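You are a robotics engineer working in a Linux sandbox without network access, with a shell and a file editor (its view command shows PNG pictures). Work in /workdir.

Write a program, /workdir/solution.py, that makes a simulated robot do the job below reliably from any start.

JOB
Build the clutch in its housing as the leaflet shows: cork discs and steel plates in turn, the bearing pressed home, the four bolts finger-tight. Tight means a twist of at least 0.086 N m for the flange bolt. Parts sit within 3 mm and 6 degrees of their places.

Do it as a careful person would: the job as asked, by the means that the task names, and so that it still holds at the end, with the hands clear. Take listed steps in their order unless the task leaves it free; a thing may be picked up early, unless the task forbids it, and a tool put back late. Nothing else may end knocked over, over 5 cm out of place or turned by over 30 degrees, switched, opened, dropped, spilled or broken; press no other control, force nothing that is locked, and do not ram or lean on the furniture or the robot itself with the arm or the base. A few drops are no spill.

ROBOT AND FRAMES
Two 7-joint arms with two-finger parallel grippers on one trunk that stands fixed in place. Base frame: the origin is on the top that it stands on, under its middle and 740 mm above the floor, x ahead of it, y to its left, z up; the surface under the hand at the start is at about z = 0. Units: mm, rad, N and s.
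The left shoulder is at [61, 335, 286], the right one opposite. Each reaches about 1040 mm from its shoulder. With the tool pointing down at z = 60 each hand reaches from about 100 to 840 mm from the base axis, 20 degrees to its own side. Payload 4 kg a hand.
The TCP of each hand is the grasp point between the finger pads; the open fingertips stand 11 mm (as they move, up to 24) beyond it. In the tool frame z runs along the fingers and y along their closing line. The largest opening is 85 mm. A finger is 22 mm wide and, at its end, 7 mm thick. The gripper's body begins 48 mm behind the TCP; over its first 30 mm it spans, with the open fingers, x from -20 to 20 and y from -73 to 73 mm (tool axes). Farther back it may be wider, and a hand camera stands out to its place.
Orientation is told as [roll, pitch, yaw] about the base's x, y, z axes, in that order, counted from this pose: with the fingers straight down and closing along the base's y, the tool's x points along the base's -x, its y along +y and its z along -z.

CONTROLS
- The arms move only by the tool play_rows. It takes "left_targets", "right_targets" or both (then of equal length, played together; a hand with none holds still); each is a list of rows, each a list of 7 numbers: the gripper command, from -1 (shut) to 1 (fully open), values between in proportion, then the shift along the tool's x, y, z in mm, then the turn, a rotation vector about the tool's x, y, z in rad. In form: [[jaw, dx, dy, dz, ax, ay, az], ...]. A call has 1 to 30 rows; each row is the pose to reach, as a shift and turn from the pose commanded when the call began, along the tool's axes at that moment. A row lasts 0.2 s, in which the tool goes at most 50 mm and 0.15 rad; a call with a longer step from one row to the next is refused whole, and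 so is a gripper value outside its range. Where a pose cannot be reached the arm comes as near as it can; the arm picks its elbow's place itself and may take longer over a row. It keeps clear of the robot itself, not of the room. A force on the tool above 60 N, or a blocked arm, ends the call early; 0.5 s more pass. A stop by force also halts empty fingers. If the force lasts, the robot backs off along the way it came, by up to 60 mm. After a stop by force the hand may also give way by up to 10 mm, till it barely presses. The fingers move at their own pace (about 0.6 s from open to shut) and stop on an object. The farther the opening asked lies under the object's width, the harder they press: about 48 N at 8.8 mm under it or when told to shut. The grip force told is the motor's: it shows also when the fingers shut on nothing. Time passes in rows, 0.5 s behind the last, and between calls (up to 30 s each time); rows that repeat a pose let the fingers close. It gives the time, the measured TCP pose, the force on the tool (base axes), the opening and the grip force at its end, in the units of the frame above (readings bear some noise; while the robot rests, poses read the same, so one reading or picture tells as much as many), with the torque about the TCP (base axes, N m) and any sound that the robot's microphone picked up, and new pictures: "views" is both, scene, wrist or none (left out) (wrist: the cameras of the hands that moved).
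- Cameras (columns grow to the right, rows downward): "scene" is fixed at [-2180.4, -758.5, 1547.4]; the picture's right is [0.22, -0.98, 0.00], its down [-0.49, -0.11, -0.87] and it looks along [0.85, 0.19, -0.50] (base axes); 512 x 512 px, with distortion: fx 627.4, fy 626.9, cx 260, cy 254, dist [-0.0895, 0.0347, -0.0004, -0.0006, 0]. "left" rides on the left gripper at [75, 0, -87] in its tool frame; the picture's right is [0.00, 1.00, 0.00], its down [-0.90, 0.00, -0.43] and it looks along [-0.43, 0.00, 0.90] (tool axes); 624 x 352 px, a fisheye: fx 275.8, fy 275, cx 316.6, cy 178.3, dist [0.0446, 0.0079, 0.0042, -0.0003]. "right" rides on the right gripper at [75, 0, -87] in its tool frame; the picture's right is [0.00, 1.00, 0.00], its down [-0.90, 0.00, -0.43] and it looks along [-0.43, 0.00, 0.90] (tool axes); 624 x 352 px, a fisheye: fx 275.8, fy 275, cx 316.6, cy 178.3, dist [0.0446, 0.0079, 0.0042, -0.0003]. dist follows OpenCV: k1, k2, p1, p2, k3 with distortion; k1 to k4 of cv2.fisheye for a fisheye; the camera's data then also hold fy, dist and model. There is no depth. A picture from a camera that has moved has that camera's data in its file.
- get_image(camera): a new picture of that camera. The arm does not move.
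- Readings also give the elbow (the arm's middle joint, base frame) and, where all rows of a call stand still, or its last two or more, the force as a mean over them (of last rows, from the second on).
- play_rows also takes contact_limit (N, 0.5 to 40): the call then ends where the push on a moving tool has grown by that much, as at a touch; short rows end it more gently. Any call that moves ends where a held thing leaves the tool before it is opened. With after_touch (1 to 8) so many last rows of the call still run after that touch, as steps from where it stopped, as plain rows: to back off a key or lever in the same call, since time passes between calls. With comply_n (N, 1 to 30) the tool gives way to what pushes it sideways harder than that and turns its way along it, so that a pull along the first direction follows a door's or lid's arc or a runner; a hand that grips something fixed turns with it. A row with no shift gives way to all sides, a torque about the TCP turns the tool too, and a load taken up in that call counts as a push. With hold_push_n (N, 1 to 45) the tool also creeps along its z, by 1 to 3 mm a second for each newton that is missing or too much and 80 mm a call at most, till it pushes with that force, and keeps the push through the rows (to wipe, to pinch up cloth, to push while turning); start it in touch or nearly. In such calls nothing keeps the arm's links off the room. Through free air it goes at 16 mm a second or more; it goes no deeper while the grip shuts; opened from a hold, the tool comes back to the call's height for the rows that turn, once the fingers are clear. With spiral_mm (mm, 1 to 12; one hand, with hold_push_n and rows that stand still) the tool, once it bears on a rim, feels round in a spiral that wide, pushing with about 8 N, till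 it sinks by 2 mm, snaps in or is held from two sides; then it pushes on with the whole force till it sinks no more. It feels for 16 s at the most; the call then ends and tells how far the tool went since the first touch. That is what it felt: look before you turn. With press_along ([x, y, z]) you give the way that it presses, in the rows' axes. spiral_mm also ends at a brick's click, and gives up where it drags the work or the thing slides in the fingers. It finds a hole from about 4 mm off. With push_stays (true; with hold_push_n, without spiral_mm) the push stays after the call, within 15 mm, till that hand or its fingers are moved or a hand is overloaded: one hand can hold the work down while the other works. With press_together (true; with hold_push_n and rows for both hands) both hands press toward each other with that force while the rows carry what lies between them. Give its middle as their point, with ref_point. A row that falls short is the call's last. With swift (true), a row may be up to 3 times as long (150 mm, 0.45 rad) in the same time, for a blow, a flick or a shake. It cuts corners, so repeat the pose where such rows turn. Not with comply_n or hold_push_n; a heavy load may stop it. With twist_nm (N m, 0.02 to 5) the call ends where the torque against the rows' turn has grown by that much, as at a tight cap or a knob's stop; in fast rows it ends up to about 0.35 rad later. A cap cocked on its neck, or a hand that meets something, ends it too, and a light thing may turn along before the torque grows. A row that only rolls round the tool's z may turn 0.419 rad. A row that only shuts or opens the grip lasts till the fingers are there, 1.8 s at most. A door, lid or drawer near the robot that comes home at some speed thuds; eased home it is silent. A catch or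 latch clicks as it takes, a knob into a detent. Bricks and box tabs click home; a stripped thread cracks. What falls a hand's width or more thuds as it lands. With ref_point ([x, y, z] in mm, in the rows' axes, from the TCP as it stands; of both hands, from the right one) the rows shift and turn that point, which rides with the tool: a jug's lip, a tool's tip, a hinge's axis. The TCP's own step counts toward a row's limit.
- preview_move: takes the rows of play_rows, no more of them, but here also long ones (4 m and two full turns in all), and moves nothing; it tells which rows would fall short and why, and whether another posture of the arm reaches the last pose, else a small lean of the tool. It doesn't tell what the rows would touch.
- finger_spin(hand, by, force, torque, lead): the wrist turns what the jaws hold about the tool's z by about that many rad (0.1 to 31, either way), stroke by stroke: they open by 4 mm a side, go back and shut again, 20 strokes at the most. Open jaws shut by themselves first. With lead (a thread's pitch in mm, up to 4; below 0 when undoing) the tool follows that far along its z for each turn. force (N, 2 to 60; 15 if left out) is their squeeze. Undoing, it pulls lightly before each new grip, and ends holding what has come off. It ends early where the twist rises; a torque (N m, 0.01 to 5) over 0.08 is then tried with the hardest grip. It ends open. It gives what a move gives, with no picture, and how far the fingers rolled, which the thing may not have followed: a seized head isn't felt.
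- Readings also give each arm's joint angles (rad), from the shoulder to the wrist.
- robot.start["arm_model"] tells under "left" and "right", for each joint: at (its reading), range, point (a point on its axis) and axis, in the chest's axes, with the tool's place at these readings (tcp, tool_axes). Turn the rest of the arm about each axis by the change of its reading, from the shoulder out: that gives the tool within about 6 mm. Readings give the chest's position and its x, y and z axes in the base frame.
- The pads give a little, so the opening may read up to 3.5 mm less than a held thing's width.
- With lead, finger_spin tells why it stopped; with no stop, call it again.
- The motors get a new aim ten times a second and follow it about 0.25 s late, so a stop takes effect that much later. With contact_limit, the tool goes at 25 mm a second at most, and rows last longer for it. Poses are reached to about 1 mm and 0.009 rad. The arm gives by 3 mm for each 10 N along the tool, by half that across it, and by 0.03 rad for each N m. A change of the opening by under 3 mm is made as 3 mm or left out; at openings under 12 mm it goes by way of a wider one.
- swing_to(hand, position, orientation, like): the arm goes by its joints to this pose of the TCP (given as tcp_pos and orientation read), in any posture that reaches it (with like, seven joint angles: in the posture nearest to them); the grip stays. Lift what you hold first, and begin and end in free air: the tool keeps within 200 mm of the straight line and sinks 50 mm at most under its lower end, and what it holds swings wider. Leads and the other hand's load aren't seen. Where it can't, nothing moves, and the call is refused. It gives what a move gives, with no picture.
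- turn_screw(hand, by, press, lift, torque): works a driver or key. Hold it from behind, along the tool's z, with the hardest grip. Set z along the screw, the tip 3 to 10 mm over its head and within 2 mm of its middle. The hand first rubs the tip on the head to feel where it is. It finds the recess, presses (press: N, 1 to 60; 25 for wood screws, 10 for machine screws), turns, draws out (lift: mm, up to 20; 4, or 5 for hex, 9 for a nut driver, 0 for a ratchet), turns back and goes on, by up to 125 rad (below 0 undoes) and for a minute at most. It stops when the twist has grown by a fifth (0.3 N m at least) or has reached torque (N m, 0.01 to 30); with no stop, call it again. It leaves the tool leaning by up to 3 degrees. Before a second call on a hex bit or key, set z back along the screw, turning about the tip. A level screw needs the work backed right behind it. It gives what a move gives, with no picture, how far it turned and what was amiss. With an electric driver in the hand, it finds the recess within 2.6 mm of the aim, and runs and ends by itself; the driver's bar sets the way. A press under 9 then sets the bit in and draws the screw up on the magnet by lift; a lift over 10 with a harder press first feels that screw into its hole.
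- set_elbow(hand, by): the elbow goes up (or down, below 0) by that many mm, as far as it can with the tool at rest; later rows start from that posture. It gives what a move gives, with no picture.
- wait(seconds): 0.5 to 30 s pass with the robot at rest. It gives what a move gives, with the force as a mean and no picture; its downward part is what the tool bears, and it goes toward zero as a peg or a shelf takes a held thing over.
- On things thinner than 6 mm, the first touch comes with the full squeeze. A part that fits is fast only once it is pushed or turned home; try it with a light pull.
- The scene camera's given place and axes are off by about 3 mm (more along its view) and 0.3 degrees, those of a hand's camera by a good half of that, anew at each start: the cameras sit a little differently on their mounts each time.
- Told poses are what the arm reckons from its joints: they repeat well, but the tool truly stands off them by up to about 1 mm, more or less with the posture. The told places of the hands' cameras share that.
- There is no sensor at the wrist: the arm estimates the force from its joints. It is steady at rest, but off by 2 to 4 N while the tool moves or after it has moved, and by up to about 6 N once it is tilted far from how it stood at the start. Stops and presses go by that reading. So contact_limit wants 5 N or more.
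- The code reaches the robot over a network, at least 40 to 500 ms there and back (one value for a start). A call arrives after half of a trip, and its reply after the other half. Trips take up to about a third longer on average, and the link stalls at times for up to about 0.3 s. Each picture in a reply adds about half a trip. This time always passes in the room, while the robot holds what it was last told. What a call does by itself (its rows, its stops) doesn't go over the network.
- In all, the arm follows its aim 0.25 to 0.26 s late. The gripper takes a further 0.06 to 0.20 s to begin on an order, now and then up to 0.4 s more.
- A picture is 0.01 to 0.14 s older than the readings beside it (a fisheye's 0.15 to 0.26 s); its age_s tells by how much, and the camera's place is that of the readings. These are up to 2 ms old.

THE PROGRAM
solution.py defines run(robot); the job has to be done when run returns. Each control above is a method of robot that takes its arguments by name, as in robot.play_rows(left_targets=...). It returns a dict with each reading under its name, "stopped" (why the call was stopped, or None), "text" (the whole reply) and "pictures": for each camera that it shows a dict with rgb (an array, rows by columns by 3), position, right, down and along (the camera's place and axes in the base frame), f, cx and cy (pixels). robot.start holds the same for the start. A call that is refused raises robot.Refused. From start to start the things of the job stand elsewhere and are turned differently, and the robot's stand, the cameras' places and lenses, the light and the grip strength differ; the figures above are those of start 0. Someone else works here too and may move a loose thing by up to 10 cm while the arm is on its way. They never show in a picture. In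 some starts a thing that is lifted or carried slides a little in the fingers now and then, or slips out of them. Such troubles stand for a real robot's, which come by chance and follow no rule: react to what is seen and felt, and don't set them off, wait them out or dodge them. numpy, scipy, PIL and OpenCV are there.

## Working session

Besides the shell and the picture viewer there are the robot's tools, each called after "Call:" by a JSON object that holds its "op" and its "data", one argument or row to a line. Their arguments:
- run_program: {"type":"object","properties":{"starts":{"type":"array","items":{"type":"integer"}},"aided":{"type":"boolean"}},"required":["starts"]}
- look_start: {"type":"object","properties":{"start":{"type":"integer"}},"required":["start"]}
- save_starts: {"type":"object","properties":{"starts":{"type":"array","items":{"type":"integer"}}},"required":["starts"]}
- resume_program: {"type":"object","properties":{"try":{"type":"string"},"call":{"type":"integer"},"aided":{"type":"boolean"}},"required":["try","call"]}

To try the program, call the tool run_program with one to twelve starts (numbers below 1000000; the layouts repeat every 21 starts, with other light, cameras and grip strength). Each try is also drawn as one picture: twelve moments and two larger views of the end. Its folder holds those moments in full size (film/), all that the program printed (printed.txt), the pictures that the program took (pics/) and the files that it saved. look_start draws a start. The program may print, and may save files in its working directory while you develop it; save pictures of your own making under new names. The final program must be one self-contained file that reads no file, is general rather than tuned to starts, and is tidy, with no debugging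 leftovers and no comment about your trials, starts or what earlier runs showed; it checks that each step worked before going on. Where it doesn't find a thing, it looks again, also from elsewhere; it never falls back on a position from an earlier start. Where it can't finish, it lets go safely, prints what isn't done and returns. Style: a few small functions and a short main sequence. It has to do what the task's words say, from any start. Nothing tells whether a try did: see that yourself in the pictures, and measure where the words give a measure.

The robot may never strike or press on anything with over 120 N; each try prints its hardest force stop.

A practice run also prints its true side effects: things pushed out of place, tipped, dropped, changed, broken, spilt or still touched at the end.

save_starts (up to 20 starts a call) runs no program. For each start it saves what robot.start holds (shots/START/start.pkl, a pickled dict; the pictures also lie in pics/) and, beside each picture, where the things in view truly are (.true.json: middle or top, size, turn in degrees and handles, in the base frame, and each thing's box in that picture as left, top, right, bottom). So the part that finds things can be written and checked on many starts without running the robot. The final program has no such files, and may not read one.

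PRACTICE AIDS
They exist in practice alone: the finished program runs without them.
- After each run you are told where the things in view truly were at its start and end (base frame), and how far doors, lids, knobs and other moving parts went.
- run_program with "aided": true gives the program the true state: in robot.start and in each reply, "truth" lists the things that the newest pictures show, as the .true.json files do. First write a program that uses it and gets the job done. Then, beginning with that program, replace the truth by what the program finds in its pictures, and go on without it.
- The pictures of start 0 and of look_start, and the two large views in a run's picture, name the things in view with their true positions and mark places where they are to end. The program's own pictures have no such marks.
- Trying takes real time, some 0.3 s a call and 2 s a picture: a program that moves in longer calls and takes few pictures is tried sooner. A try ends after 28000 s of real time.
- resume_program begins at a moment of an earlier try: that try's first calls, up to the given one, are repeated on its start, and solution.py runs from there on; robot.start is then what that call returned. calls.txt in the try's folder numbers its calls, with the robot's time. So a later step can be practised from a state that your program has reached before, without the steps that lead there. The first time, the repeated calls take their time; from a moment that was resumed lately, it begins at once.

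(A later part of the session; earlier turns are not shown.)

```bash
cd /workdir; cat src/a_geometry.py src/b_parts.py src/c_view.py
```

```text
"""Builds the clutch in its housing, step by step as the leaflet shows.

Poses are 4 x 4 matrices in the base frame, in mm. Each part is found by its colour in the hand
cameras' pictures, measured by fitting its edges, carried with a grasp that suits both ends of the
way, and looked at again once it is in.
"""
from bisect import bisect_left
from dataclasses import dataclass
from functools import cache, cached_property
from itertools import islice, product
from operator import itemgetter

import cv2
import numpy as np
from numpy import cos, pi, radians, sin
from numpy.linalg import inv, norm
from scipy import ndimage
from scipy.spatial.transform import Rotation

UP = np.array([0.0, 0.0, 1.0])
first = itemgetter(0)


class Trouble(Exception):
    """A step did not work; it may be tried again."""


# ---------------------------------------------------------------- geometry

def turn(x=0.0, y=0.0, z=0.0):
    """The pose that turns by this rotation vector."""
    pose = np.eye(4)
    pose[:3, :3] = cv2.Rodrigues(np.array([x, y, z], float))[0]
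    return pose


def shift(x=0.0, y=0.0, z=0.0):
    pose = np.eye(4)
    pose[:3, 3] = x, y, z
    return pose


def moved(pose, points):
    return np.asarray(points, float) @ pose[:3, :3].T + pose[:3, 3]


def rotvec(pose):
    return Rotation.from_matrix(pose[:3, :3]).as_rotvec()


def motion(step, about):
    """The motion that turns by step[3:] about a point and shifts by step[:3], in base axes."""
    return shift(*(about + step[:3])) @ turn(*step[3:]) @ shift(*-about)


def step_between(start, end):
    return np.r_[end[:3, 3] - start[:3, 3], rotvec(end @ inv(start))]


def straight(start, end, pace, turning):
    """Poses on the straight way from start to end, at most pace mm and turning rad apart."""
    step = step_between(start, end)
    count = int(max(norm(step[:3]) / pace, norm(step[3:]) / turning)) + 1
    return [motion(step * k / count, start[:3, 3]) @ start for k in range(1, count + 1)]


def unit(vectors):
    return vectors / (norm(vectors, axis=-1, keepdims=True) + 1e-12)


def around(count, start=0.0):
    return start + np.arange(count) * 2 * pi / count


def wrapped(angle):
    return (angle + pi) % (2 * pi) - pi


def lean(pose):
    return np.arccos(np.clip(pose[2, 2], -1, 1))


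def leaning(toward, by):
    """The turn that leans z toward this bearing and keeps y level."""
    return turn(z=toward) @ turn(y=by)


def gap(a, b):
    """The level distance between points."""
    return norm(np.asarray(a)[..., :2] - np.asarray(b)[..., :2], axis=-1)


def lattice(*axes):
    """All points whose coordinates are taken from the axes."""
    return np.stack(np.meshgrid(*axes, indexing='ij'), -1).astype(float)


def block(low, high, spacing):
    """Points that fill a box."""
    return lattice(*[np.linspace(a, b, int(abs(b - a) / spacing) + 2) for a, b in zip(low, high)]).reshape(-1, 3)


DOWN = turn(y=pi)


def tool_axes(yaw, pitch=0.0):
    """The tool pointing down, its camera looking toward yaw; pitch swings the fingers that way."""
    return turn(z=yaw) @ turn(y=-pitch) @ DOWN


# ---------------------------------------------------------------- the parts

def arc(radius, z, angles=None, at=(0, 0)):
    """Points on a level circle, each with its tangent."""
    a = around(max(20, int(radius * 1.3))) if angles is None else np.ravel(angles)
    return np.c_[at[0] + radius * cos(a), at[1] + radius * sin(a), z + 0 * a, -sin(a), cos(a), 0 * a]


def line(start, end, count):
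    start, end = np.array(start, float), np.array(end, float)
    points = start + (np.arange(count)[:, None] + 0.5) / count * (end - start)
    return np.c_[points, np.tile(unit(end - start), (count, 1))]


def placed(pose, edges):
    return np.c_[moved(pose, edges[:, :3]), edges[:, 3:] @ pose[:3, :3].T]


def repeated(count, *edges):
    """The edges, repeated evenly round the z axis."""
    return np.vstack([placed(turn(z=a), np.vstack(edges)) for a in around(count)])


@dataclass
class Grip:
    """A place where the pads can take a part."""
    frame: np.ndarray    # between the pads, with y along their closing line
    width: float
    depths: tuple        # how far the fingertips may reach past it, by preference
    cost: float = 0
    pitches: tuple = tuple(range(-165, 181, 15))   # how the tool may lean about that line, in degrees
    offsets: tuple = (0, 4, -4, 8.5, -8.5)         # how far from the pads' middle it may lie


@dataclass(eq=False)
class Kind:
    """A kind of part, standing on its origin the way it is built in."""
    name: str
    colour: str
    face: tuple          # the ring that shows its colour from above: inner radius, outer radius, height
    tubes: list          # its body: inner radius, outer radius, bottom, top, and x, y where off the axis
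    edges: list          # points on its sharp edges, with tangents
    grips: list = ()
    folds: int = 0       # how many ways round it fits; 0 for any
    sides: list = ()     # the tubes whose walls make its outline
    rests: tuple = ((0, 0),)   # how it lies still: its lean, and its roll about its own axis, in degrees

    def __post_init__(self):
        self.tubes = np.array([tuple(tube) + (0, 0)[:6 - len(tube)] for tube in self.tubes], float)
        self.edges = np.vstack(self.edges)
        self.rests = [turn(y=by) @ turn(z=roll) for by, roll in radians(self.rests)]
        self.radius, self.height = self.tubes[:, 1].max(), self.tubes[:, 3].max()
        self.small = self.radius < 12
        self.by_outline = bool(self.sides) and self.colour != 'black'   # told by the outline of its colour alone
        self.colours = [self.colour] + ['wood'] * (self.colour in ('gold', 'cork'))
        self.body = np.vstack([arc(r, z, around(int(r * 2) + 6), at)[:, :3] for inner, outer, bottom, top, *at in self.tubes
                               for r, z in block((inner, bottom, 0), (outer, top, 0), 3.5)[::2, :2]])

    def distance(self, points):
        """About how far points in the part's frame lie outside it; below 0 inside."""
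        inner, outer, bottom, top, x, y = self.tubes.T
        r = np.hypot(points[..., :1] - x, points[..., 1:2] - y)
        z = points[..., 2:]
        radial = np.maximum(r - outer, np.where(inner > 0, inner - r, -outer))
        return np.maximum(radial, np.maximum(z - top, bottom - z)).min(-1)

    def outline(self, eye):
        """The edges, and the walls' outlines as seen from eye in the part's frame."""
        walls = [self.edges]
        for _, radius, bottom, top, _, _ in self.tubes[list(self.sides)]:
            spread = np.arccos(radius / max(np.hypot(*eye[:2]), radius))
            for a in np.arctan2(eye[1], eye[0]) + np.array([-spread, spread] if spread else []):
                at = radius * cos(a), radius * sin(a)
                walls.append(line((*at, bottom + 1), (*at, top - 1), int(min(8, (top - bottom) / 1.6))))
        return np.vstack(walls)

    def resting(self, axes, point):
        """The pose with these axes in which the part stands on the level of the point, its middle over it."""
        return shift(*point) @ shift(*-moved(axes, (0, 0, self.height / 2))[:2],
                                     -moved(axes, self.body)[:, 2].min()) @ axes


def by_wall(angle, radius, z, width):
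    """Grips on a ring's wall, with the camera on either side; both corners of a pad reach past the ring."""
    return [Grip(turn(z=angle) @ shift(radius, 0, z) @ turn(z=side), width,
                 z + 11 * abs(np.tan(radians(pitch))) + np.array([3.5, 2, 0]), 0.03 * abs(pitch), (pitch,), (0,))
            for side, pitch in product((pi / 2, -pi / 2), range(-18, 19, 6))]


def by_ends(length, roll=0.0):
    return Grip(shift(z=length / 2) @ turn(z=roll) @ turn(x=pi / 2), length, (3.5, 2.5), 1)


POSTS = [(24 * cos(a), 24 * sin(a)) for a in radians([45, 225, 135, 315])]
WALL = radians(np.linspace(9, 36, 6))

HOUSING = Kind(
    'housing', 'red', (68, 79, 8),
    [(56, 61.5, 34, 68), (0, 66, 0, 34), (0, 8, 34, 62), (0, 94, 0, 8)] + [(0, 22, 0, 8, *at) for at in product((-66, 66), repeat=2)],
    [repeated(8, arc(61.5, 68, WALL), arc(57.5, 68, WALL)), repeated(4, line((80, -78, 8), (80, 78, 8), 18))], folds=4)
WASHER = Kind(
    'thrust washer', 'gold', (12, 19, 4), [(11, 20, 0, 4)], [arc(r, z) for r in (11.1, 19.9) for z in (0.1, 3.9)],
    [Grip(shift(z=2), 40, (3.5, 2))])
CENTRE = Kind(
    'clutch centre', 'steel', (0, 54, 5),
    [(8, 54, 0, 4.5), (33, 37, 0, 27), (8, 15, 0, 23)] + [(3, 5, 0, 54, *at) for at in POSTS],
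    [arc(53.6, 4.5), arc(32.7, 27), arc(36.8, 27), arc(15, 23)] + [arc(3, 54, at=at) for at in POSTS],
    [Grip(turn(z=pi / 4) @ shift(z=44), 58, (10, 7))], folds=4)
CORK = Kind(
    'cork disc', 'cork', (44, 54, 3), [(43.5, 55, 0, 3)],
    [arc(43.5, 3), repeated(8, arc(55, 3, radians(np.linspace(10, 35, 5))), line((61, -5, 2.5), (61, 5, 2.5), 3),
                            line((56, 6, 2.5), (60.5, 6, 2.5), 2), line((56, -6, 2.5), (60.5, -6, 2.5), 2))],
    by_wall(0, 51.5, 1.5, 19) + by_wall(0.34, 48.7, 1.5, 13) + by_wall(-0.34, 48.7, 1.5, 13), folds=8)
STEEL = Kind(
    'steel plate', 'steel', (41, 53, 2), [(37.5, 54, 0, 2)],
    [arc(54, 2), repeated(16, arc(41, 2, radians([-2, 2])), arc(37.5, 2, radians([8.5, 14])),
                          line((38.5, 3.6, 2), (40, 3.6, 2), 1), line((38.5, -3.6, 2), (40, -3.6, 2), 1))],
    by_wall(0, 45, 1, 18), folds=16)
PLATE = Kind(
    'spring plate', 'steel', (0, 54, 8), [(6, 55, 0, 8), (11, 14.5, 8, 18)],
    [arc(55, 8), arc(14.5, 18), arc(12, 18)] + [arc(5.35, 8, at=at) for at in POSTS],
    [Grip(shift(z=13), 29, (3.5, 2.5))], folds=4)
BEARING = Kind(
    'bearing', 'blue', (6, 10, 9), [(0, 11, 0, 9)], [arc(9.6, 9, around(28)), arc(6.3, 9), arc(10.9, 0.5)],
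    [Grip(shift(z=7), 22, (3.5, 2.5))])
PIN = Kind(
    'lifter pin', 'black', (0, 6, 11), [(0, 6.8, 8, 17), (0, 3.8, 1, 8), (0, 2.8, 0, 1)],
    [arc(6.7, 16.9), arc(6.7, 8), arc(3.75, 1), arc(2.8, 0)],
    [Grip(shift(z=12.5), 13.6, (3.5, 2.5)), by_ends(17)], sides=[0, 1], rests=((0, 0), (68, 0), (90, 0), (180, 0)))
SPRING = Kind(
    'spring', 'green', (0, 8, 12), [(0, 8.4, 0, 24)], [arc(8.4, 0.3), arc(8.4, 23.7)],
    [Grip(shift(z=19), 16.8, (7, 5)), by_ends(24)], sides=[0], rests=((0, 0), (90, 0)))
BOLT = Kind(
    'flange bolt', 'gold', (0, 7, 15), [(0, 9.5, 14, 15.8), (0, 2.9, 1.3, 14), (0, 6, 15.8, 23.8), (0, 1.9, 0, 1.3)],
    [arc(9.4, 14.1, around(28)), arc(9.4, 15.6, around(28)), arc(1.9, 0.1, around(10)), arc(2.85, 1.4, around(10)),
     repeated(6, line((-3.46, 6, 23.8), (3.46, 6, 23.8), 3), line((6.9, 0, 17), (6.9, 0, 23.3), 3))],
    [Grip(shift(z=19.8), 12, (2.5, 1.8), 0.8), *[Grip(shift(z=14.9) @ turn(z=roll), 19, (5, 3.5)) for roll in (0, pi / 6)],
     by_ends(23.8), by_ends(23.8, pi / 6)],
    folds=6, sides=[1], rests=((106.4, 0), (112, 30), (180, 0)))


@dataclass(eq=False)
class Thing:
    kind: Kind
    pose: np.ndarray
    score: float = 0.0

    def distance(self, points):
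        return self.kind.distance(moved(inv(self.pose), points))

    def meets(self, shape):
        """Whether it meets any of these balls (x, y, z, radius)."""
        near = shape[norm(shape[:, :3] - self.middle, axis=1) - shape[:, 3] < self.kind.radius + self.kind.height / 2]
        return len(near) > 0 and (self.distance(near[:, :3]) < near[:, 3]).any()

    def apart_from(self, other):
        twins = self.kind is other.kind and norm(self.middle - other.middle) < 4
        return not twins and other.distance(self.middle) > -5

    @property
    def middle(self):
        return moved(self.pose, (0, 0, self.kind.height / 2))

    @property
    def body(self):
        return moved(self.pose, self.kind.body)


# ---------------------------------------------------------------- pictures

MOUNT = shift(75, 0, -87.3) @ turn(y=-radians(25.5)) @ turn(z=pi / 2)
PAD_EDGES = np.vstack([edge for s in (1, -1) for edge in (
    line((11, s * 49.4, -25), (11, s * 49.4, -1), 8), line((11, s * 44.2, -25), (11, s * 44.2, 7), 8),
    line((11, s * 44.5, -25.8), (11, s * 48.2, -25.8), 4), line((11, s * 42.8, 8.1), (11, s * 44.2, 8.1), 3),
    line((-11, s * 42.8, -13), (-11, s * 42.8, 8), 8), line((-7, s * 42.55, 11.3), (7, s * 42.55, 11.3), 6))])
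# Blocks that make a finger: half its width, its thickness, and from where to where behind its tip.
FINGER = ((11, 7, 0, 38), (7.5, 10.5, 6.5, 10), (7.5, 13, 10, 38), (15, 19, 38, 46), (19, 34, 46, 95))
BARE = -2
# How high things of a colour stand; its shades, as logarithms of red / green, blue / green and green against the bench's.
COLOURS = {'bench': (BARE, (0, 0, -0.3)), 'shadow': (BARE, (0, 0, -1.1)),
           'steel': (18, (0.15, -0.13, 0.35)), 'black': (17, (0.13, -0.08, -0.7)),
           'cork': (15, (0.36, -0.3, 0)), 'wood': (12, (0.36, -0.5, 0.3)), 'gold': (20, (0.36, -0.76, 0)),
           'green': (25, (-0.24, -0.42, -0.4)), 'red': (21, (0.9, -0.15, -0.5)),
           'blue': (10, (-0.08, 0.17, -0.3), (0.09, 0.05, 0.5))}
DOT, DISC = (cv2.getStructuringElement(cv2.MORPH_ELLIPSE, (size, size)) for size in (5, 11))


def tip(opening):
    """How far the fingertips stand beyond the TCP."""
    return np.sqrt(57.0 ** 2 - (opening / 2 - 5.6) ** 2) - 32.6


def finger_distance(points, opening):
    """About how far points in the tool's frame lie outside the fingers."""
    x, y, behind = np.abs(points[..., 0]), np.abs(points[..., 1]) - opening / 2, tip(opening) - points[..., 2]
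    return np.min([np.max([x - half, y - thick, -y, start - behind], 0) for half, thick, start, _ in FINGER], 0)


class View:
    """A hand camera's picture, with where the camera and the fingers were."""

    def __init__(self, picture, tool, opening, mount, bench):
        self.picture, self.tool, self.opening, self.mount, self.bench = picture, tool, opening, mount, bench
        self.pose = tool @ mount
        self.eye = self.pose[:3, 3]
        self.focal = np.array([picture['f'], picture['fy']])
        self.centre = np.array([picture['cx'], picture['cy']])
        self.bend = np.r_[np.array(picture['dist'])[::-1], 1]
        self.rgb = cv2.GaussianBlur(np.asarray(picture['rgb'], np.float32), (0, 0), 0.6)
        self.size = np.array(self.rgb.shape[1::-1])
        self.masks, self.contrasts = {}, {}

    def from_tool(self):
        """The same view in the tool's frame."""
        return View(self.picture, np.eye(4), self.opening, self.mount, self.bench)

    def project(self, points):
        p = (points - self.eye) @ self.pose[:3, :3]
        r = np.hypot(p[..., 0], p[..., 1]) + 1e-9
        angle = np.arctan2(r, p[..., 2])
        return self.centre + self.focal * p[..., :2] * (angle * np.polyval(self.bend, angle ** 2) / r)[..., None]

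    def nearest(self, pixels):
        """The rows and columns nearest to the pixels; the picture's border for those outside it."""
        whole = np.clip(np.rint(pixels), 0, self.size - 1).astype(int)
        return whole[..., 1], whole[..., 0]

    def read(self, image, points):
        return image[self.nearest(self.project(points))]

    @cached_property
    def blind(self):
        """The pixels that show the fingers or lie at the picture's border."""
        blind = np.array(norm(lattice(*map(np.arange, self.size)) - self.centre, axis=-1).T > 300, np.uint8, order='C')
        blind[:3] = blind[-25:] = blind[:, :3] = blind[:, -3:] = 1
        for (half, thick, start, end), side in product(FINGER, (-1, 1)):
            inner = self.opening / 2
            corners = block((-half, side * inner, tip(self.opening) - start),
                            (half, side * (inner + thick), tip(self.opening) - end), 10)
            pixels = np.rint(self.project(moved(self.tool, corners))).astype(np.int32)
            cv2.fillConvexPoly(blind, cv2.convexHull(pixels), 1)
        return cv2.dilate(blind, np.ones((5, 5))) > 0

    @cached_property
    def colours(self):
        """For each pixel, the number of its colour; -1 where the view is blind."""
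        red, green, blue = cv2.split(np.log((self.rgb + 8) / (self.bench + 8)).astype(np.float32))
        misses = [np.min([(red - green - r) ** 2 + (blue - green - b) ** 2 + (0.12 * (green - g)) ** 2
                          for r, b, g in shades], 0) for _, *shades in COLOURS.values()]
        return np.where(self.blind, -1, np.argmin(misses, 0)).astype(np.int8)

    def showing(self, *colours):
        return np.isin(self.colours, [list(COLOURS).index(colour) for colour in colours])

    def mask(self, kind):
        """The pixels that show the colour of a kind of part, with small holes filled."""
        if kind not in self.masks:
            same = self.showing(*kind.colours).astype(np.float32)
            if kind.colour == 'black':   # glare and shadow count in part, and thin shadows do not count
                same += 0.9 * self.showing('steel', 'shadow')
                self.masks[kind] = cv2.morphologyEx(cv2.morphologyEx(same, cv2.MORPH_CLOSE, DOT), cv2.MORPH_OPEN, DOT)
            else:
                self.masks[kind] = cv2.morphologyEx(same, cv2.MORPH_CLOSE, DISC)
        return self.masks[kind]

    def contrast(self, kind):
        """For eight directions, how much the picture changes at every pixel; or the mask, for a part told by outline."""
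        key = kind if kind and kind.by_outline else None
        if key not in self.contrasts:
            soft = cv2.GaussianBlur(60 * self.mask(key) if key else self.rgb, (0, 0), 1.3 if key else 0.8)
            dx, dy = (np.atleast_3d(cv2.Sobel(soft, -1, *order)) / 3 for order in ((1, 0), (0, 1)))
            change = np.array([norm(dx * cos(a) + dy * sin(a), axis=-1) for a in around(16)[:8]], np.float32)
            self.contrasts[key] = np.sqrt(np.minimum(change, 70))
        return self.contrasts[key]

    def silhouette(self, thing):
        """The pixels that the thing covers."""
        image = np.zeros(self.rgb.shape[:2], np.uint8)
        for _, radius, bottom, top, *at in thing.kind.tubes:
            rims = np.vstack([arc(radius, z, at=at)[:, :3] for z in (bottom, top)])
            pixels = np.rint(8 * self.project(moved(thing.pose, rims))).astype(np.int32)
            cv2.fillConvexPoly(image, cv2.convexHull(pixels), 1, shift=3)
        return image

    def sees(self, points, things=()):
        """Which of the points are in the picture and hidden by neither the fingers nor the things."""
        pixels = self.project(points)
        clear = (np.abs(pixels - self.size / 2) < self.size / 2 - 4).all(-1) & (norm(pixels - self.centre, axis=-1) < 300)
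        ray = unit(self.eye - points)[:, None]
        for thing in things:
            steps = np.r_[1:8:0.7, 8:70:1.8][:, None]
            clear[clear] = thing.distance(points[clear, None] + steps * ray[clear]).min(1) > -0.35
        steps = np.minimum(np.r_[70:140:2.0][:, None], norm(points - self.eye, axis=1)[:, None, None] - 1.5)
        return clear & (finger_distance(moved(inv(self.tool), self.eye - steps * ray), self.opening).min(1) > 0.4)

    def edges_of(self, thing, others=()):
        """The thing's edges that the view shows."""
        edges = placed(thing.pose, thing.kind.outline(moved(inv(thing.pose), self.eye)))
        if thing.kind.by_outline:
            behind = edges[:, None, :3] + np.r_[1:28:0.7][:, None] * unit(edges[:, :3] - self.eye)[:, None]
            edges = edges[thing.distance(behind).min(1) > -0.35]
        return edges[self.sees(edges[:, :3], {thing, *others})]

    def across(self, edges):
        """The edge points' pixels, and the directions across the edges there."""
        pixels = self.project(edges[:, :3])
        along = unit(self.project(edges[:, :3] + 0.05 * edges[:, 3:]) - pixels)
        return pixels, along[:, ::-1] * (-1, 1)

    def match(self, edges, offsets, kind=None):
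        """For each offset of the edges, how well they then lie on the picture's."""
        normal = self.across(edges)[1]
        direction = np.rint(np.arctan2(normal[:, 1], normal[:, 0]) * 8 / pi).astype(int) % 8
        strength = self.contrast(kind)[(direction, *self.nearest(self.project(edges[:, :3] + offsets[:, None])))]
        return strength.sum(1) / max(len(edges), 15)

    def find_edges(self, edges, reach):
        """For each edge point, how many pixels off the picture's edge lies, and how strong that is."""
        pixels, normal = self.across(edges)
        steps = np.arange(-reach - 1.5, reach + 1.51, 0.5)
        at = (pixels[:, None] + steps[:, None] * normal[:, None]).T[::-1]
        profile = np.array([ndimage.map_coordinates(self.rgb[..., k], at, order=1, mode='nearest') for k in range(3)]).T
        slope = norm(profile[:, 4:] - profile[:, :-4], axis=-1)
        before, here, after, steps = slope[:, :-2], slope[:, 1:-1], slope[:, 2:], steps[3:-3]
        peaks = np.where((here >= before) & (here >= after), np.sqrt(here) * np.exp(-0.5 * (steps / reach) ** 2), 0)
        best = np.arange(len(edges)), peaks.argmax(1)
        between = (after - before)[best] / (2 * (2 * here - before - after)[best] + 1e-6)
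        return steps[best[1]] + 0.5 * np.clip(between, -1, 1), np.where(peaks[best] > 0, here[best], 0)

    def pull(self, edges, reach, about):
        """Rows (Jacobian | offset | weight) for the step about a point that lays the edges on the picture's."""
        points = edges[:, :3]
        pixels, normal = self.across(edges)
        offset, strength = self.find_edges(edges, reach)
        slope = np.stack([((self.project(points + d) - pixels) * normal).sum(1) for d in np.eye(3) * 0.01], 1) * 100
        return np.c_[slope, np.cross(points - about, slope), offset, np.clip(strength / 20 - 0.3, 0, 1) ** 2]


def robust_step(rows, reach, off, give):
    """The step that best meets the pulls, while off + step stays within about give."""
    slopes, offset, weight = rows[:, :6], rows[:, 6], rows[:, 7]
    step, stiffness = np.zeros(6), np.array(give, float) ** -2
    for _ in range(5):
        trusted = slopes.T * weight / (1 + ((offset - slopes @ step) / (0.3 * reach)) ** 2)
        step = np.linalg.solve(trusted @ slopes + np.diag(stiffness), trusted @ offset - off * stiffness)
    return step


def fit_together(things, views, others, give, reaches=(4, 3, 2, 1.5, 1.5)):
    """The motion that lays the things' edges on the views', and the share of them that then lie there."""
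    step, about = np.zeros(6), things[0].middle
    for reach in (*reaches, None):
        there = [Thing(thing.kind, motion(step, about) @ thing.pose) for thing in things]
        edges = [np.vstack([view.edges_of(thing, [*there, *others]) for thing in there]) for view in views]
        if reach:
            rows = np.vstack([view.pull(seen, reach, about + step[:3]) for view, seen in zip(views, edges)])
            step = step + robust_step(rows, reach, step, give)
    offset, strength = np.hstack([view.find_edges(seen, 1.5) for view, seen in zip(views, edges)])
    return motion(step, about), ((np.abs(offset) < 0.9) & (strength > 9)).sum() / max(len(offset), 15)


def fit(thing, views, others, give, reaches=(4, 3, 2, 1.5, 1.5)):
    change, score = fit_together([thing], views, others, give, reaches)
    return Thing(thing.kind, change @ thing.pose, score)


def calibrated(pictures):
    """Where a camera truly sits on its hand, told from the open fingers; and the bench's colour in it."""
    pixels = np.array([picture['rgb'] for picture in pictures], np.float32)
    red, green, blue = np.moveaxis(pixels, -1, 0)
    bench = np.median(pixels[(blue > 1.1 * red) & (blue > 0.95 * green) & (blue > 50)], 0)
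    view = View({**pictures[0], 'rgb': 255 * (np.median(pixels, 0) / 255) ** 0.6}, np.eye(4), 85, MOUNT, bench)
    offsets = block((-5, -5, -5), (5, 5, 5), 0.5)
    step = np.r_[offsets[view.match(PAD_EDGES, offsets).argmax()], 0, 0, 0]
    for reach in (2, 1.5, 1.5, 1.5):
        rows = view.pull(placed(motion(step, 0 * UP), PAD_EDGES), reach, step[:3])
        step = step + robust_step(rows, reach, step, (10, 10, 10, 0.004, 0.004, 0.004))
    return inv(motion(step, 0 * UP)) @ MOUNT, bench
```

```bash
cd /workdir; cat src/d_find.py src/e_arm.py
```

```text
# ---------------------------------------------------------------- finding and measuring

CELL = 2.0
FIXED = 1e-3
RAILS = 12
TILTS = [np.eye(4)] + [turn(0.16 * cos(a), 0.16 * sin(a)) for a in around(6)]


def shown(view, points, *colours):
    """Which of the points show one of the colours."""
    return view.read(view.showing(*colours), points)


def spots(kind, views, cells, levels):
    """The points over the cells where the views show the kind's colour in its shape: (match, point), best first."""
    inner, outer, _ = kind.face
    steps = CELL * np.arange(-(outer // CELL) - 5, outer // CELL + 6)
    r = norm(lattice(steps, steps), axis=-1)
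    face, rim = (r >= inner) & (r <= outer), (abs(r - outer - 7) <= 2) | (abs(r - inner + 9) <= 3)

    def match(view, z):
        colours = view.read(view.colours, cells + z * UP)
        same = colours == list(COLOURS).index(kind.colour)
        alike = view.read(view.mask(kind), cells + z * UP) == 1 if kind.small else same
        return (cv2.filter2D(same.astype(np.float32), -1, face / face.sum())
                - cv2.filter2D((alike | (colours < 0)).astype(np.float32), -1, rim / rim.sum())).clip(0)

    matches = np.array([np.sort([match(view, z) for view in views], 0)[-2:].mean(0) for z in levels])
    best, points = matches.max(0), cells + np.array(levels)[matches.argmax(0)][..., None] * UP
    found = []
    peaks = (best > 0.08) & (best == ndimage.maximum_filter(best, 7))
    for value, point in sorted(zip(best[peaks], points[peaks]), key=lambda spot: -spot[0]):
        if all(gap(point, other) > min(1.6 * kind.radius, 40) for _, other in found):
            found.append((value, point))
    return found


def orientations(kind):
    """The ways in which a loose part may be turned."""
    if kind.sides:
        return [leaning(a, by) for by in radians(range(0, 91 if kind is SPRING else 181, 15))
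                for a in around(int(20 * sin(by)) + 1)]
    yaws = around(96)[:96 // kind.folds] if kind.folds else [0]
    return [tilt @ turn(z=yaw) for yaw in yaws for tilt in (TILTS[:1] if kind is HOUSING else TILTS)]


def likeness(thing, views, others=()):
    """How well the part's colour in the views covers its face, or agrees with its silhouette."""
    kind = thing.kind
    if kind.sides:
        both = either = 0
        for view in views:
            inside = view.silhouette(thing)
            near = (cv2.dilate(inside, DISC) > 0) & ~view.blind
            both += np.minimum(inside, view.mask(kind))[near].sum()
            either += np.maximum(inside, view.mask(kind) == 1)[near].sum()
        return both / max(either, 100)
    inner, outer, z = kind.face
    points = moved(thing.pose, np.vstack([arc(r, z)[:, :3] for r in np.linspace(inner + 1, outer - 1, 3)]))
    hits = np.hstack([shown(view, points[view.sees(points, [thing, *others])], *kind.colours) for view in views])
    return hits.sum() / max(len(hits), 15)


def merit(thing, views, others):
    return thing.score + (5 if thing.kind.by_outline else 1) * likeness(thing, views, others)


def at_rest(thing, rest, views, others):
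    """The thing, laid in this way on the nearest level on which such a part lies, and fitted there."""
    kind, pose = thing.kind, thing.pose
    toward = np.arctan2(pose[1, 2], pose[0, 2])
    axes = turn(z=toward) @ (rest if kind.small else inv(leaning(toward, lean(pose))) @ shift(*-pose[:3, 3]) @ pose)
    bottom = thing.middle[2] - moved(kind.resting(axes, 0 * UP), (0, 0, kind.height / 2))[2]
    level = 0 if bottom < 4.5 else RAILS if abs(bottom - RAILS) < 2.5 and kind in (CORK, STEEL) else bottom
    guess = Thing(kind, kind.resting(axes, (*thing.middle[:2], level)))
    return fit(guess, views, others, (3, 3, 2 if level == bottom else FIXED, FIXED, FIXED, 0.2), (2, 1.5, 1.5))


def best_guesses(kind, poses, offsets, views):
    """The part in each of the poses, shifted by the offset at which it best matches the views; the best first."""
    guesses = []
    for pose in poses:
        matches = sum(view.match(view.edges_of(Thing(kind, pose)), offsets, kind) for view in views)
        guesses.append(Thing(kind, shift(*offsets[matches.argmax()]) @ pose, matches.max()))
    return sorted(guesses, key=lambda guess: -guess.score)


def measure(kind, point, views, others):
    """The part whose coloured face lies near the point, fitted to the views."""
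    offsets = lattice(*[np.arange(-2.4, 2.5, 1.2)] * 2, np.arange(-6, 6.1, 1.5)).reshape(-1, 3)
    poses = [shift(*point) @ axes @ shift(z=-kind.face[2]) for axes in orientations(kind)]
    guesses = best_guesses(kind, poses, offsets, views)
    reaches = (2, 1.5, 1.5) if kind.small else (4, 3, 2, 1.5, 1.5)
    free = [fit(guess, views, others, (3, 3, 3, 0.1, 0.1, 0.1), reaches) for guess in guesses[:5]]
    rested = []
    for rest in kind.rests:
        starts = [thing for thing in free if abs(lean(thing.pose) - lean(rest)) < 0.3][:3]
        starts += [guess for guess in guesses if abs(lean(guess.pose) - lean(rest)) < 0.15][:2]
        rested += [at_rest(thing, rest, views, others) for thing in starts]

    def worth(thing):
        plausible = (thing in rested) * (1 + kind.small * (thing.body[:, 2].min() < 1))
        return merit(thing, views, others) + (0.3 if kind.small else 0.12) * plausible

    thing = max(rested + [thing for thing in free if thing.body[:, 2].min() > -1], key=worth)
    if kind.small and thing not in rested:
        toward = np.arctan2(thing.pose[1, 2], thing.pose[0, 2])
        thing.pose = shift(*thing.pose[:3, 3]) @ leaning(toward, lean(thing.pose))
    if kind is WASHER:
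        thing.pose = thing.pose @ turn(z=board_bearing(thing, views) - pi / 2)
    return thing


def in_fingers(load, view):
    """A large held part, fitted to a view in the tool's frame: where it is thought to be, unless it has plainly slid."""
    edges, guesses = view.edges_of(load), []
    offsets = lattice(np.arange(-6, 6.1), [0], np.arange(-3, 8.1)).reshape(-1, 3)
    for pitch, yaw in product(np.linspace(-0.3, 0.3, 11), np.linspace(-0.09, 0.09, 5)):
        change = motion(np.array([0, 0, 0, 0, pitch, yaw]), (tip(view.opening) - 3) * UP)
        matches = view.match(placed(change, edges), offsets)
        guesses.append((matches.max(), Thing(load.kind, shift(*offsets[matches.argmax()]) @ change @ load.pose)))
    stayed, slid = (fit(guess, [view], [], (2, 2, 2, 0.08, 0.08, 0.08)) for guess in (load, max(guesses, key=first)[1]))
    return slid if slid.score > stayed.score + 0.08 else stayed


def over_seat(home, rise, views, others):
    """The part as it lies at its seat, or a large one up to so far above it; None if it is not there."""
    best = seated = fit(home, views, others, (0.5, 0.5, 2, 0.02, 0.02, 0.04), (3, 2, 1.5, 1.5))
    if home.kind is PIN:   # its plain top hides the bearing's bore and inner ring
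        top = moved(seated.pose, np.vstack([arc(radius, PIN.height)[:, :3] for radius in (1, 3, 4.5)]))
        plain = all(np.log(view.read(view.rgb, top) + 8).std(0).max() < 0.22 for view in views)
        return seated if plain and likeness(seated, views) > 0.55 else None
    if not home.kind.small:
        offsets = lattice([-1.5, 0, 1.5], [-1.5, 0, 1.5], np.arange(3, rise + 4, 1.5)).reshape(-1, 3)
        guesses = best_guesses(home.kind, [home.pose @ tilt for tilt in TILTS], offsets, views)[:3]
        hanging = [fit(guess, views, others, (2, 2, 2, 0.08, 0.08, 0.08), (3, 2, 1.5, 1.5)) for guess in guesses]
        best = max([seated, *hanging], key=lambda thing: merit(thing, views, others) + 0.05 * (thing is seated))
    return best if convincing(best, views, others) else None


def board_bearing(washer, views):
    """Which way the board under the washer runs: the pads are clear of its battens only along it."""
    angles = around(48)
    wood = sum(shown(view, moved(washer.pose, arc(31, -8, angles)[:, :3]), 'wood', 'cork', 'gold') for view in views)
    return np.angle(wood @ np.exp(2j * angles)) / 2


def convincing(thing, views, others):
    """Whether both the edges and the colours speak for the thing."""
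    colours = likeness(thing, views, others)
    return thing.score > 0.4 and colours > 0.45 and thing.score + colours > 1.12


def clutter(views, thing=None):
    """A function that tells up to what height other things may stand at points, by the colours there."""
    images = []
    for view in views:
        heights = np.array([colour[0] for colour in COLOURS.values()] + [26], np.float32)[view.colours]
        for point in thing.body if thing else ():
            radius = 2.8 * view.focal[0] / norm(point - view.eye)
            cv2.circle(heights, np.rint(view.project(point)).astype(int).tolist(), round(radius), BARE, -1)
        images.append(cv2.dilate(cv2.erode(heights, np.ones((4, 4))), np.ones((6, 6))))
    return lambda points: np.min([view.read(image, points) for view, image in zip(views, images)] or [BARE], 0)


def bench_and_leaflet(views, cells):
    """The cells where loose parts may lie; the frame of the leaflet's foot, and half its width."""
    bare = np.any([shown(view, cells, 'bench', 'shadow') for view in views], 0).astype(np.uint8)
    _, labels, stats, _ = cv2.connectedComponentsWithStats(cv2.morphologyEx(bare, cv2.MORPH_OPEN, np.ones((9, 9))))
    left, top, width, height, _ = stats[1 + stats[1:, 4].argmax()]
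    bench = np.zeros(bare.shape, bool)
    bench[top + 5:top + height - 5, left + 5:left + width - 5] = True
    covered = (bench & (bare == 0) & (cells[..., 0] > 400)).astype(np.uint8)
    covered = cv2.morphologyEx(covered, cv2.MORPH_OPEN, np.ones((62, 62)))
    if not covered.any():
        raise Trouble('the leaflet was not found')
    corners = cv2.boxPoints(cv2.minAreaRect(cells[covered > 0][:, :2].astype(np.float32)))
    right, left = sorted(sorted(corners, key=lambda corner: corner[0])[:2], key=lambda corner: corner[1])
    foot = shift(*(left + right) / 2) @ turn(z=np.arctan2(right[0] - left[0], left[1] - right[1]))
    half = norm(left - right) / 2
    local = moved(inv(foot), cells)
    return bench & ((local[..., 0] < -3) | (np.abs(local[..., 1]) > half + 3)), foot, half


# ---------------------------------------------------------------- the arms

SHOULDER = np.array([60.0, 330.0, 285.8])
UPPER_ARM, FOREARM, WRIST = 420.8, 314.3, 309.5
JOINT_LIMITS = np.array([2.95, 2.1, 2.95, 2.47, 2.95, 1.97, 2.85])
OPEN = 85.0


def balls(points, radius):
    return np.c_[points, np.full(len(points), radius)]


def lowest(shape):
    return (shape[:, 2] - shape[:, 3]).min()


def strain(joints):
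    """A cost that grows toward the joints' stops and as the arm stretches."""
    return 0.5 * ((joints / JOINT_LIMITS) ** 6).sum() + max(0, 1 - joints[3])


@cache
def hand_balls(opening):
    """Balls (x, y, z, radius) in the tool's frame that fill the fingers, the gripper and its camera."""
    end, knuckles = tip(opening), 62 + opening / 8
    fingers = [balls(block((-half, side * opening / 2, end - start), (half, side * (opening / 2 + thick), end - stop),
                           4.5 if stop < 40 else 12), 0.5 if stop < 40 else 3)
               for (half, thick, start, stop), side in product(FINGER, (-1, 1))]
    return np.vstack([*fingers, balls(block((-20, -knuckles, -95), (20, knuckles, -55), 18), 4),
                      balls(block((-45, -25, -125), (95, 25, -80), 18), 9),
                      balls(block((0, 0, -WRIST), (0, 0, -120), 30)[::4], 48)])


class Arm:
    """One arm with its gripper and camera."""

    def __init__(self, robot, side):
        self.robot, self.side, self.reply = robot, side, robot.start
        self.sign = 1 if side == 'left' else -1
        self.mirror = np.diag([1.0, self.sign, 1.0, 1.0])
        self.rest = shift(60, self.sign * 660, 330) @ tool_axes(-self.sign * pi / 2)
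        self.middle = self.posture(shift(380, self.sign * 330, 330) @ tool_axes(pi))
        self.asked = OPEN
        self.optics = None   # the camera's true mount, and the bench's colour in it
        self.load = None     # the thing that the fingers took, in the tool's frame
        self.span = 0        # its width between them
        self.mishaps = []    # joint angles at which a try failed
        self.heard = ''

    def reading(self, name):
        return np.array(self.reply[f'{self.side}_{name}'], float)

    @property
    def pose(self):
        roll, pitch, yaw = self.reading('orientation')
        return shift(*self.reading('tcp_pos')) @ turn(z=yaw) @ turn(y=pitch) @ turn(x=roll) @ DOWN

    @property
    def joints(self):
        return self.reading('joint angles')

    @property
    def opening(self):
        return float(self.reading('grip_width'))

    @property
    def holds(self):
        return abs(self.opening + 1 - self.span) < 4 and 'left the tool' not in (self.reply.get('stopped') or '')

    @property
    def carried(self):
        return Thing(self.load.kind, self.pose @ self.load.pose)

    @property
    def resting(self):
        return gap(self.pose[:3, 3], self.rest[:3, 3]) < 20

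    def links(self, joints):
        """The frames of the elbow, the wrist and the tool at these joint angles."""
        elbow = shift(*SHOULDER) @ turn(z=-joints[0]) @ turn(y=joints[1]) @ turn(z=joints[2]) @ shift(z=UPPER_ARM)
        wrist = elbow @ turn(y=joints[3]) @ shift(z=FOREARM)
        tool = wrist @ turn(z=joints[4]) @ turn(y=joints[5]) @ turn(z=joints[6] - pi) @ shift(z=WRIST)
        return self.mirror @ np.array([elbow, wrist, tool]) @ self.mirror

    def posture(self, tool, like=None):
        """Joint angles for a tool pose, the elbow up, or near to given angles; None if out of reach."""
        tool = self.mirror @ tool @ self.mirror
        wrist = tool[:3, 3] - WRIST * tool[:3, 2] - SHOULDER
        bend = np.arccos(np.clip((wrist @ wrist - UPPER_ARM ** 2 - FOREARM ** 2) / (2 * UPPER_ARM * FOREARM), -1, 1))
        rise = np.arccos(unit(wrist)[2]) - np.arctan2(FOREARM * sin(bend), UPPER_ARM + FOREARM * cos(bend))
        bearing = np.arctan2(wrist[1], wrist[0])
        hand = turn(y=-rise - bend) @ turn(z=-bearing) @ tool @ turn(z=pi)
        angles = np.array([-bearing, rise, 0, bend, np.arctan2(hand[1, 2], hand[0, 2]),
                           np.arccos(min(hand[2, 2], 1)), np.arctan2(hand[2, 1], -hand[2, 0])])
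        flipped = np.r_[angles[:4], wrapped(angles[4] + pi), -angles[5], wrapped(angles[6] + pi)]
        options = [q for q in (angles, flipped) if (abs(q) < JOINT_LIMITS).all() and min(bend, angles[5]) > 0.3
                   and (like is None or abs(q - like).max() < 1.2)]
        return min(options, key=lambda q: abs(q[4]), default=None)

    def shape(self, tool, joints=None, opening=None):
        """Balls that fill the hand at this pose, what it holds, and the forearm at these joint angles."""
        parts = [hand_balls(round(self.opening if opening is None else opening))]
        if self.load:
            parts.append(balls(self.load.body[::3], 1.5))
        shape = np.vstack(parts)
        shape[:, :3] = moved(tool, shape[:, :3])
        return shape if joints is None else np.vstack([shape, self.forearm(joints)])

    def forearm(self, joints):
        return balls(np.linspace(*self.links(joints)[:2, :3, 3], 7), 55)

    def raised(self, tool, height):
        """The tool pose, lifted until no part of the hand or its load is under that height."""
        return shift(z=max(0, height - lowest(self.shape(tool, None, 10)))) @ tool

    def call(self, control, **arguments):
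        """Runs a control; tells whether nothing stopped it."""
        self.reply = control(**arguments)
        self.heard += ''.join(row for row in self.reply['text'].splitlines() if 'heard' in row)
        return not self.reply['stopped']

    def play(self, poses, **options):
        """Plays tool poses that are given in the tool's own frame."""
        jaw = float(np.clip(2 * self.asked / OPEN - 1, -1, 1))
        rows = [[jaw, *pose[:3, 3].tolist(), *rotvec(pose).tolist()] for pose in poses]
        return self.call(self.robot.play_rows, **{f'{self.side}_targets': rows}, **options)

    def move(self, target, pace=45.0, **options):
        """Goes straight to the target by pace mm a row; tells whether nothing stopped it."""
        start = self.pose
        step = step_between(start, target)
        if norm(step[:3]) < 0.2 and norm(step[3:]) < 0.004:
            return True
        poses = straight(start, target, max(pace, norm(step[:3]) / 28), 0.13)
        return self.play([inv(start) @ pose for pose in poses + poses[-1:]], **options)

    def reach(self, target, pace=45.0, within=2.5):
        """Goes straight to the target, and corrects until the readings say that it is there."""
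        for _ in range(4):
            if not self.move(target, pace):
                raise Trouble(f"the {self.side} arm was stopped: {self.reply['stopped']}")
            miss = step_between(self.pose, target)
            miss = max(norm(miss[:3]), 50 * norm(miss[3:]))
            if miss < within:
                return
        if miss > 2.5:
            raise Trouble(f'the {self.side} arm fell short')

    def swing(self, joints, target=None, splits=3):
        """Goes by the joints, in halves where the whole way bends too far."""
        target = self.links(joints)[2] if target is None else target
        angles = Rotation.from_matrix((target @ DOWN)[:3, :3]).as_euler('xyz')
        try:
            if not self.call(self.robot.swing_to, hand=self.side, position=target[:3, 3].tolist(),
                             orientation=angles.tolist(), like=joints.tolist()):
                raise Trouble(f"the {self.side} arm was stopped: {self.reply['stopped']}")
        except self.robot.Refused as refusal:
            if not splits:
                raise Trouble(f'the {self.side} arm found no way: {refusal}')
            self.swing((self.joints + joints) / 2, None, splits - 1)
            self.swing(joints, target, splits - 1)

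    def grip(self, opening):
        opening = min(opening, OPEN)
        if opening != self.asked:
            self.asked = opening
            self.play([np.eye(4)] * 2)

    def picture(self):
        return self.robot.get_image(camera=self.side)['pictures'][self.side]

    def look(self):
        return View(self.picture(), self.pose, self.opening, *self.optics)
```

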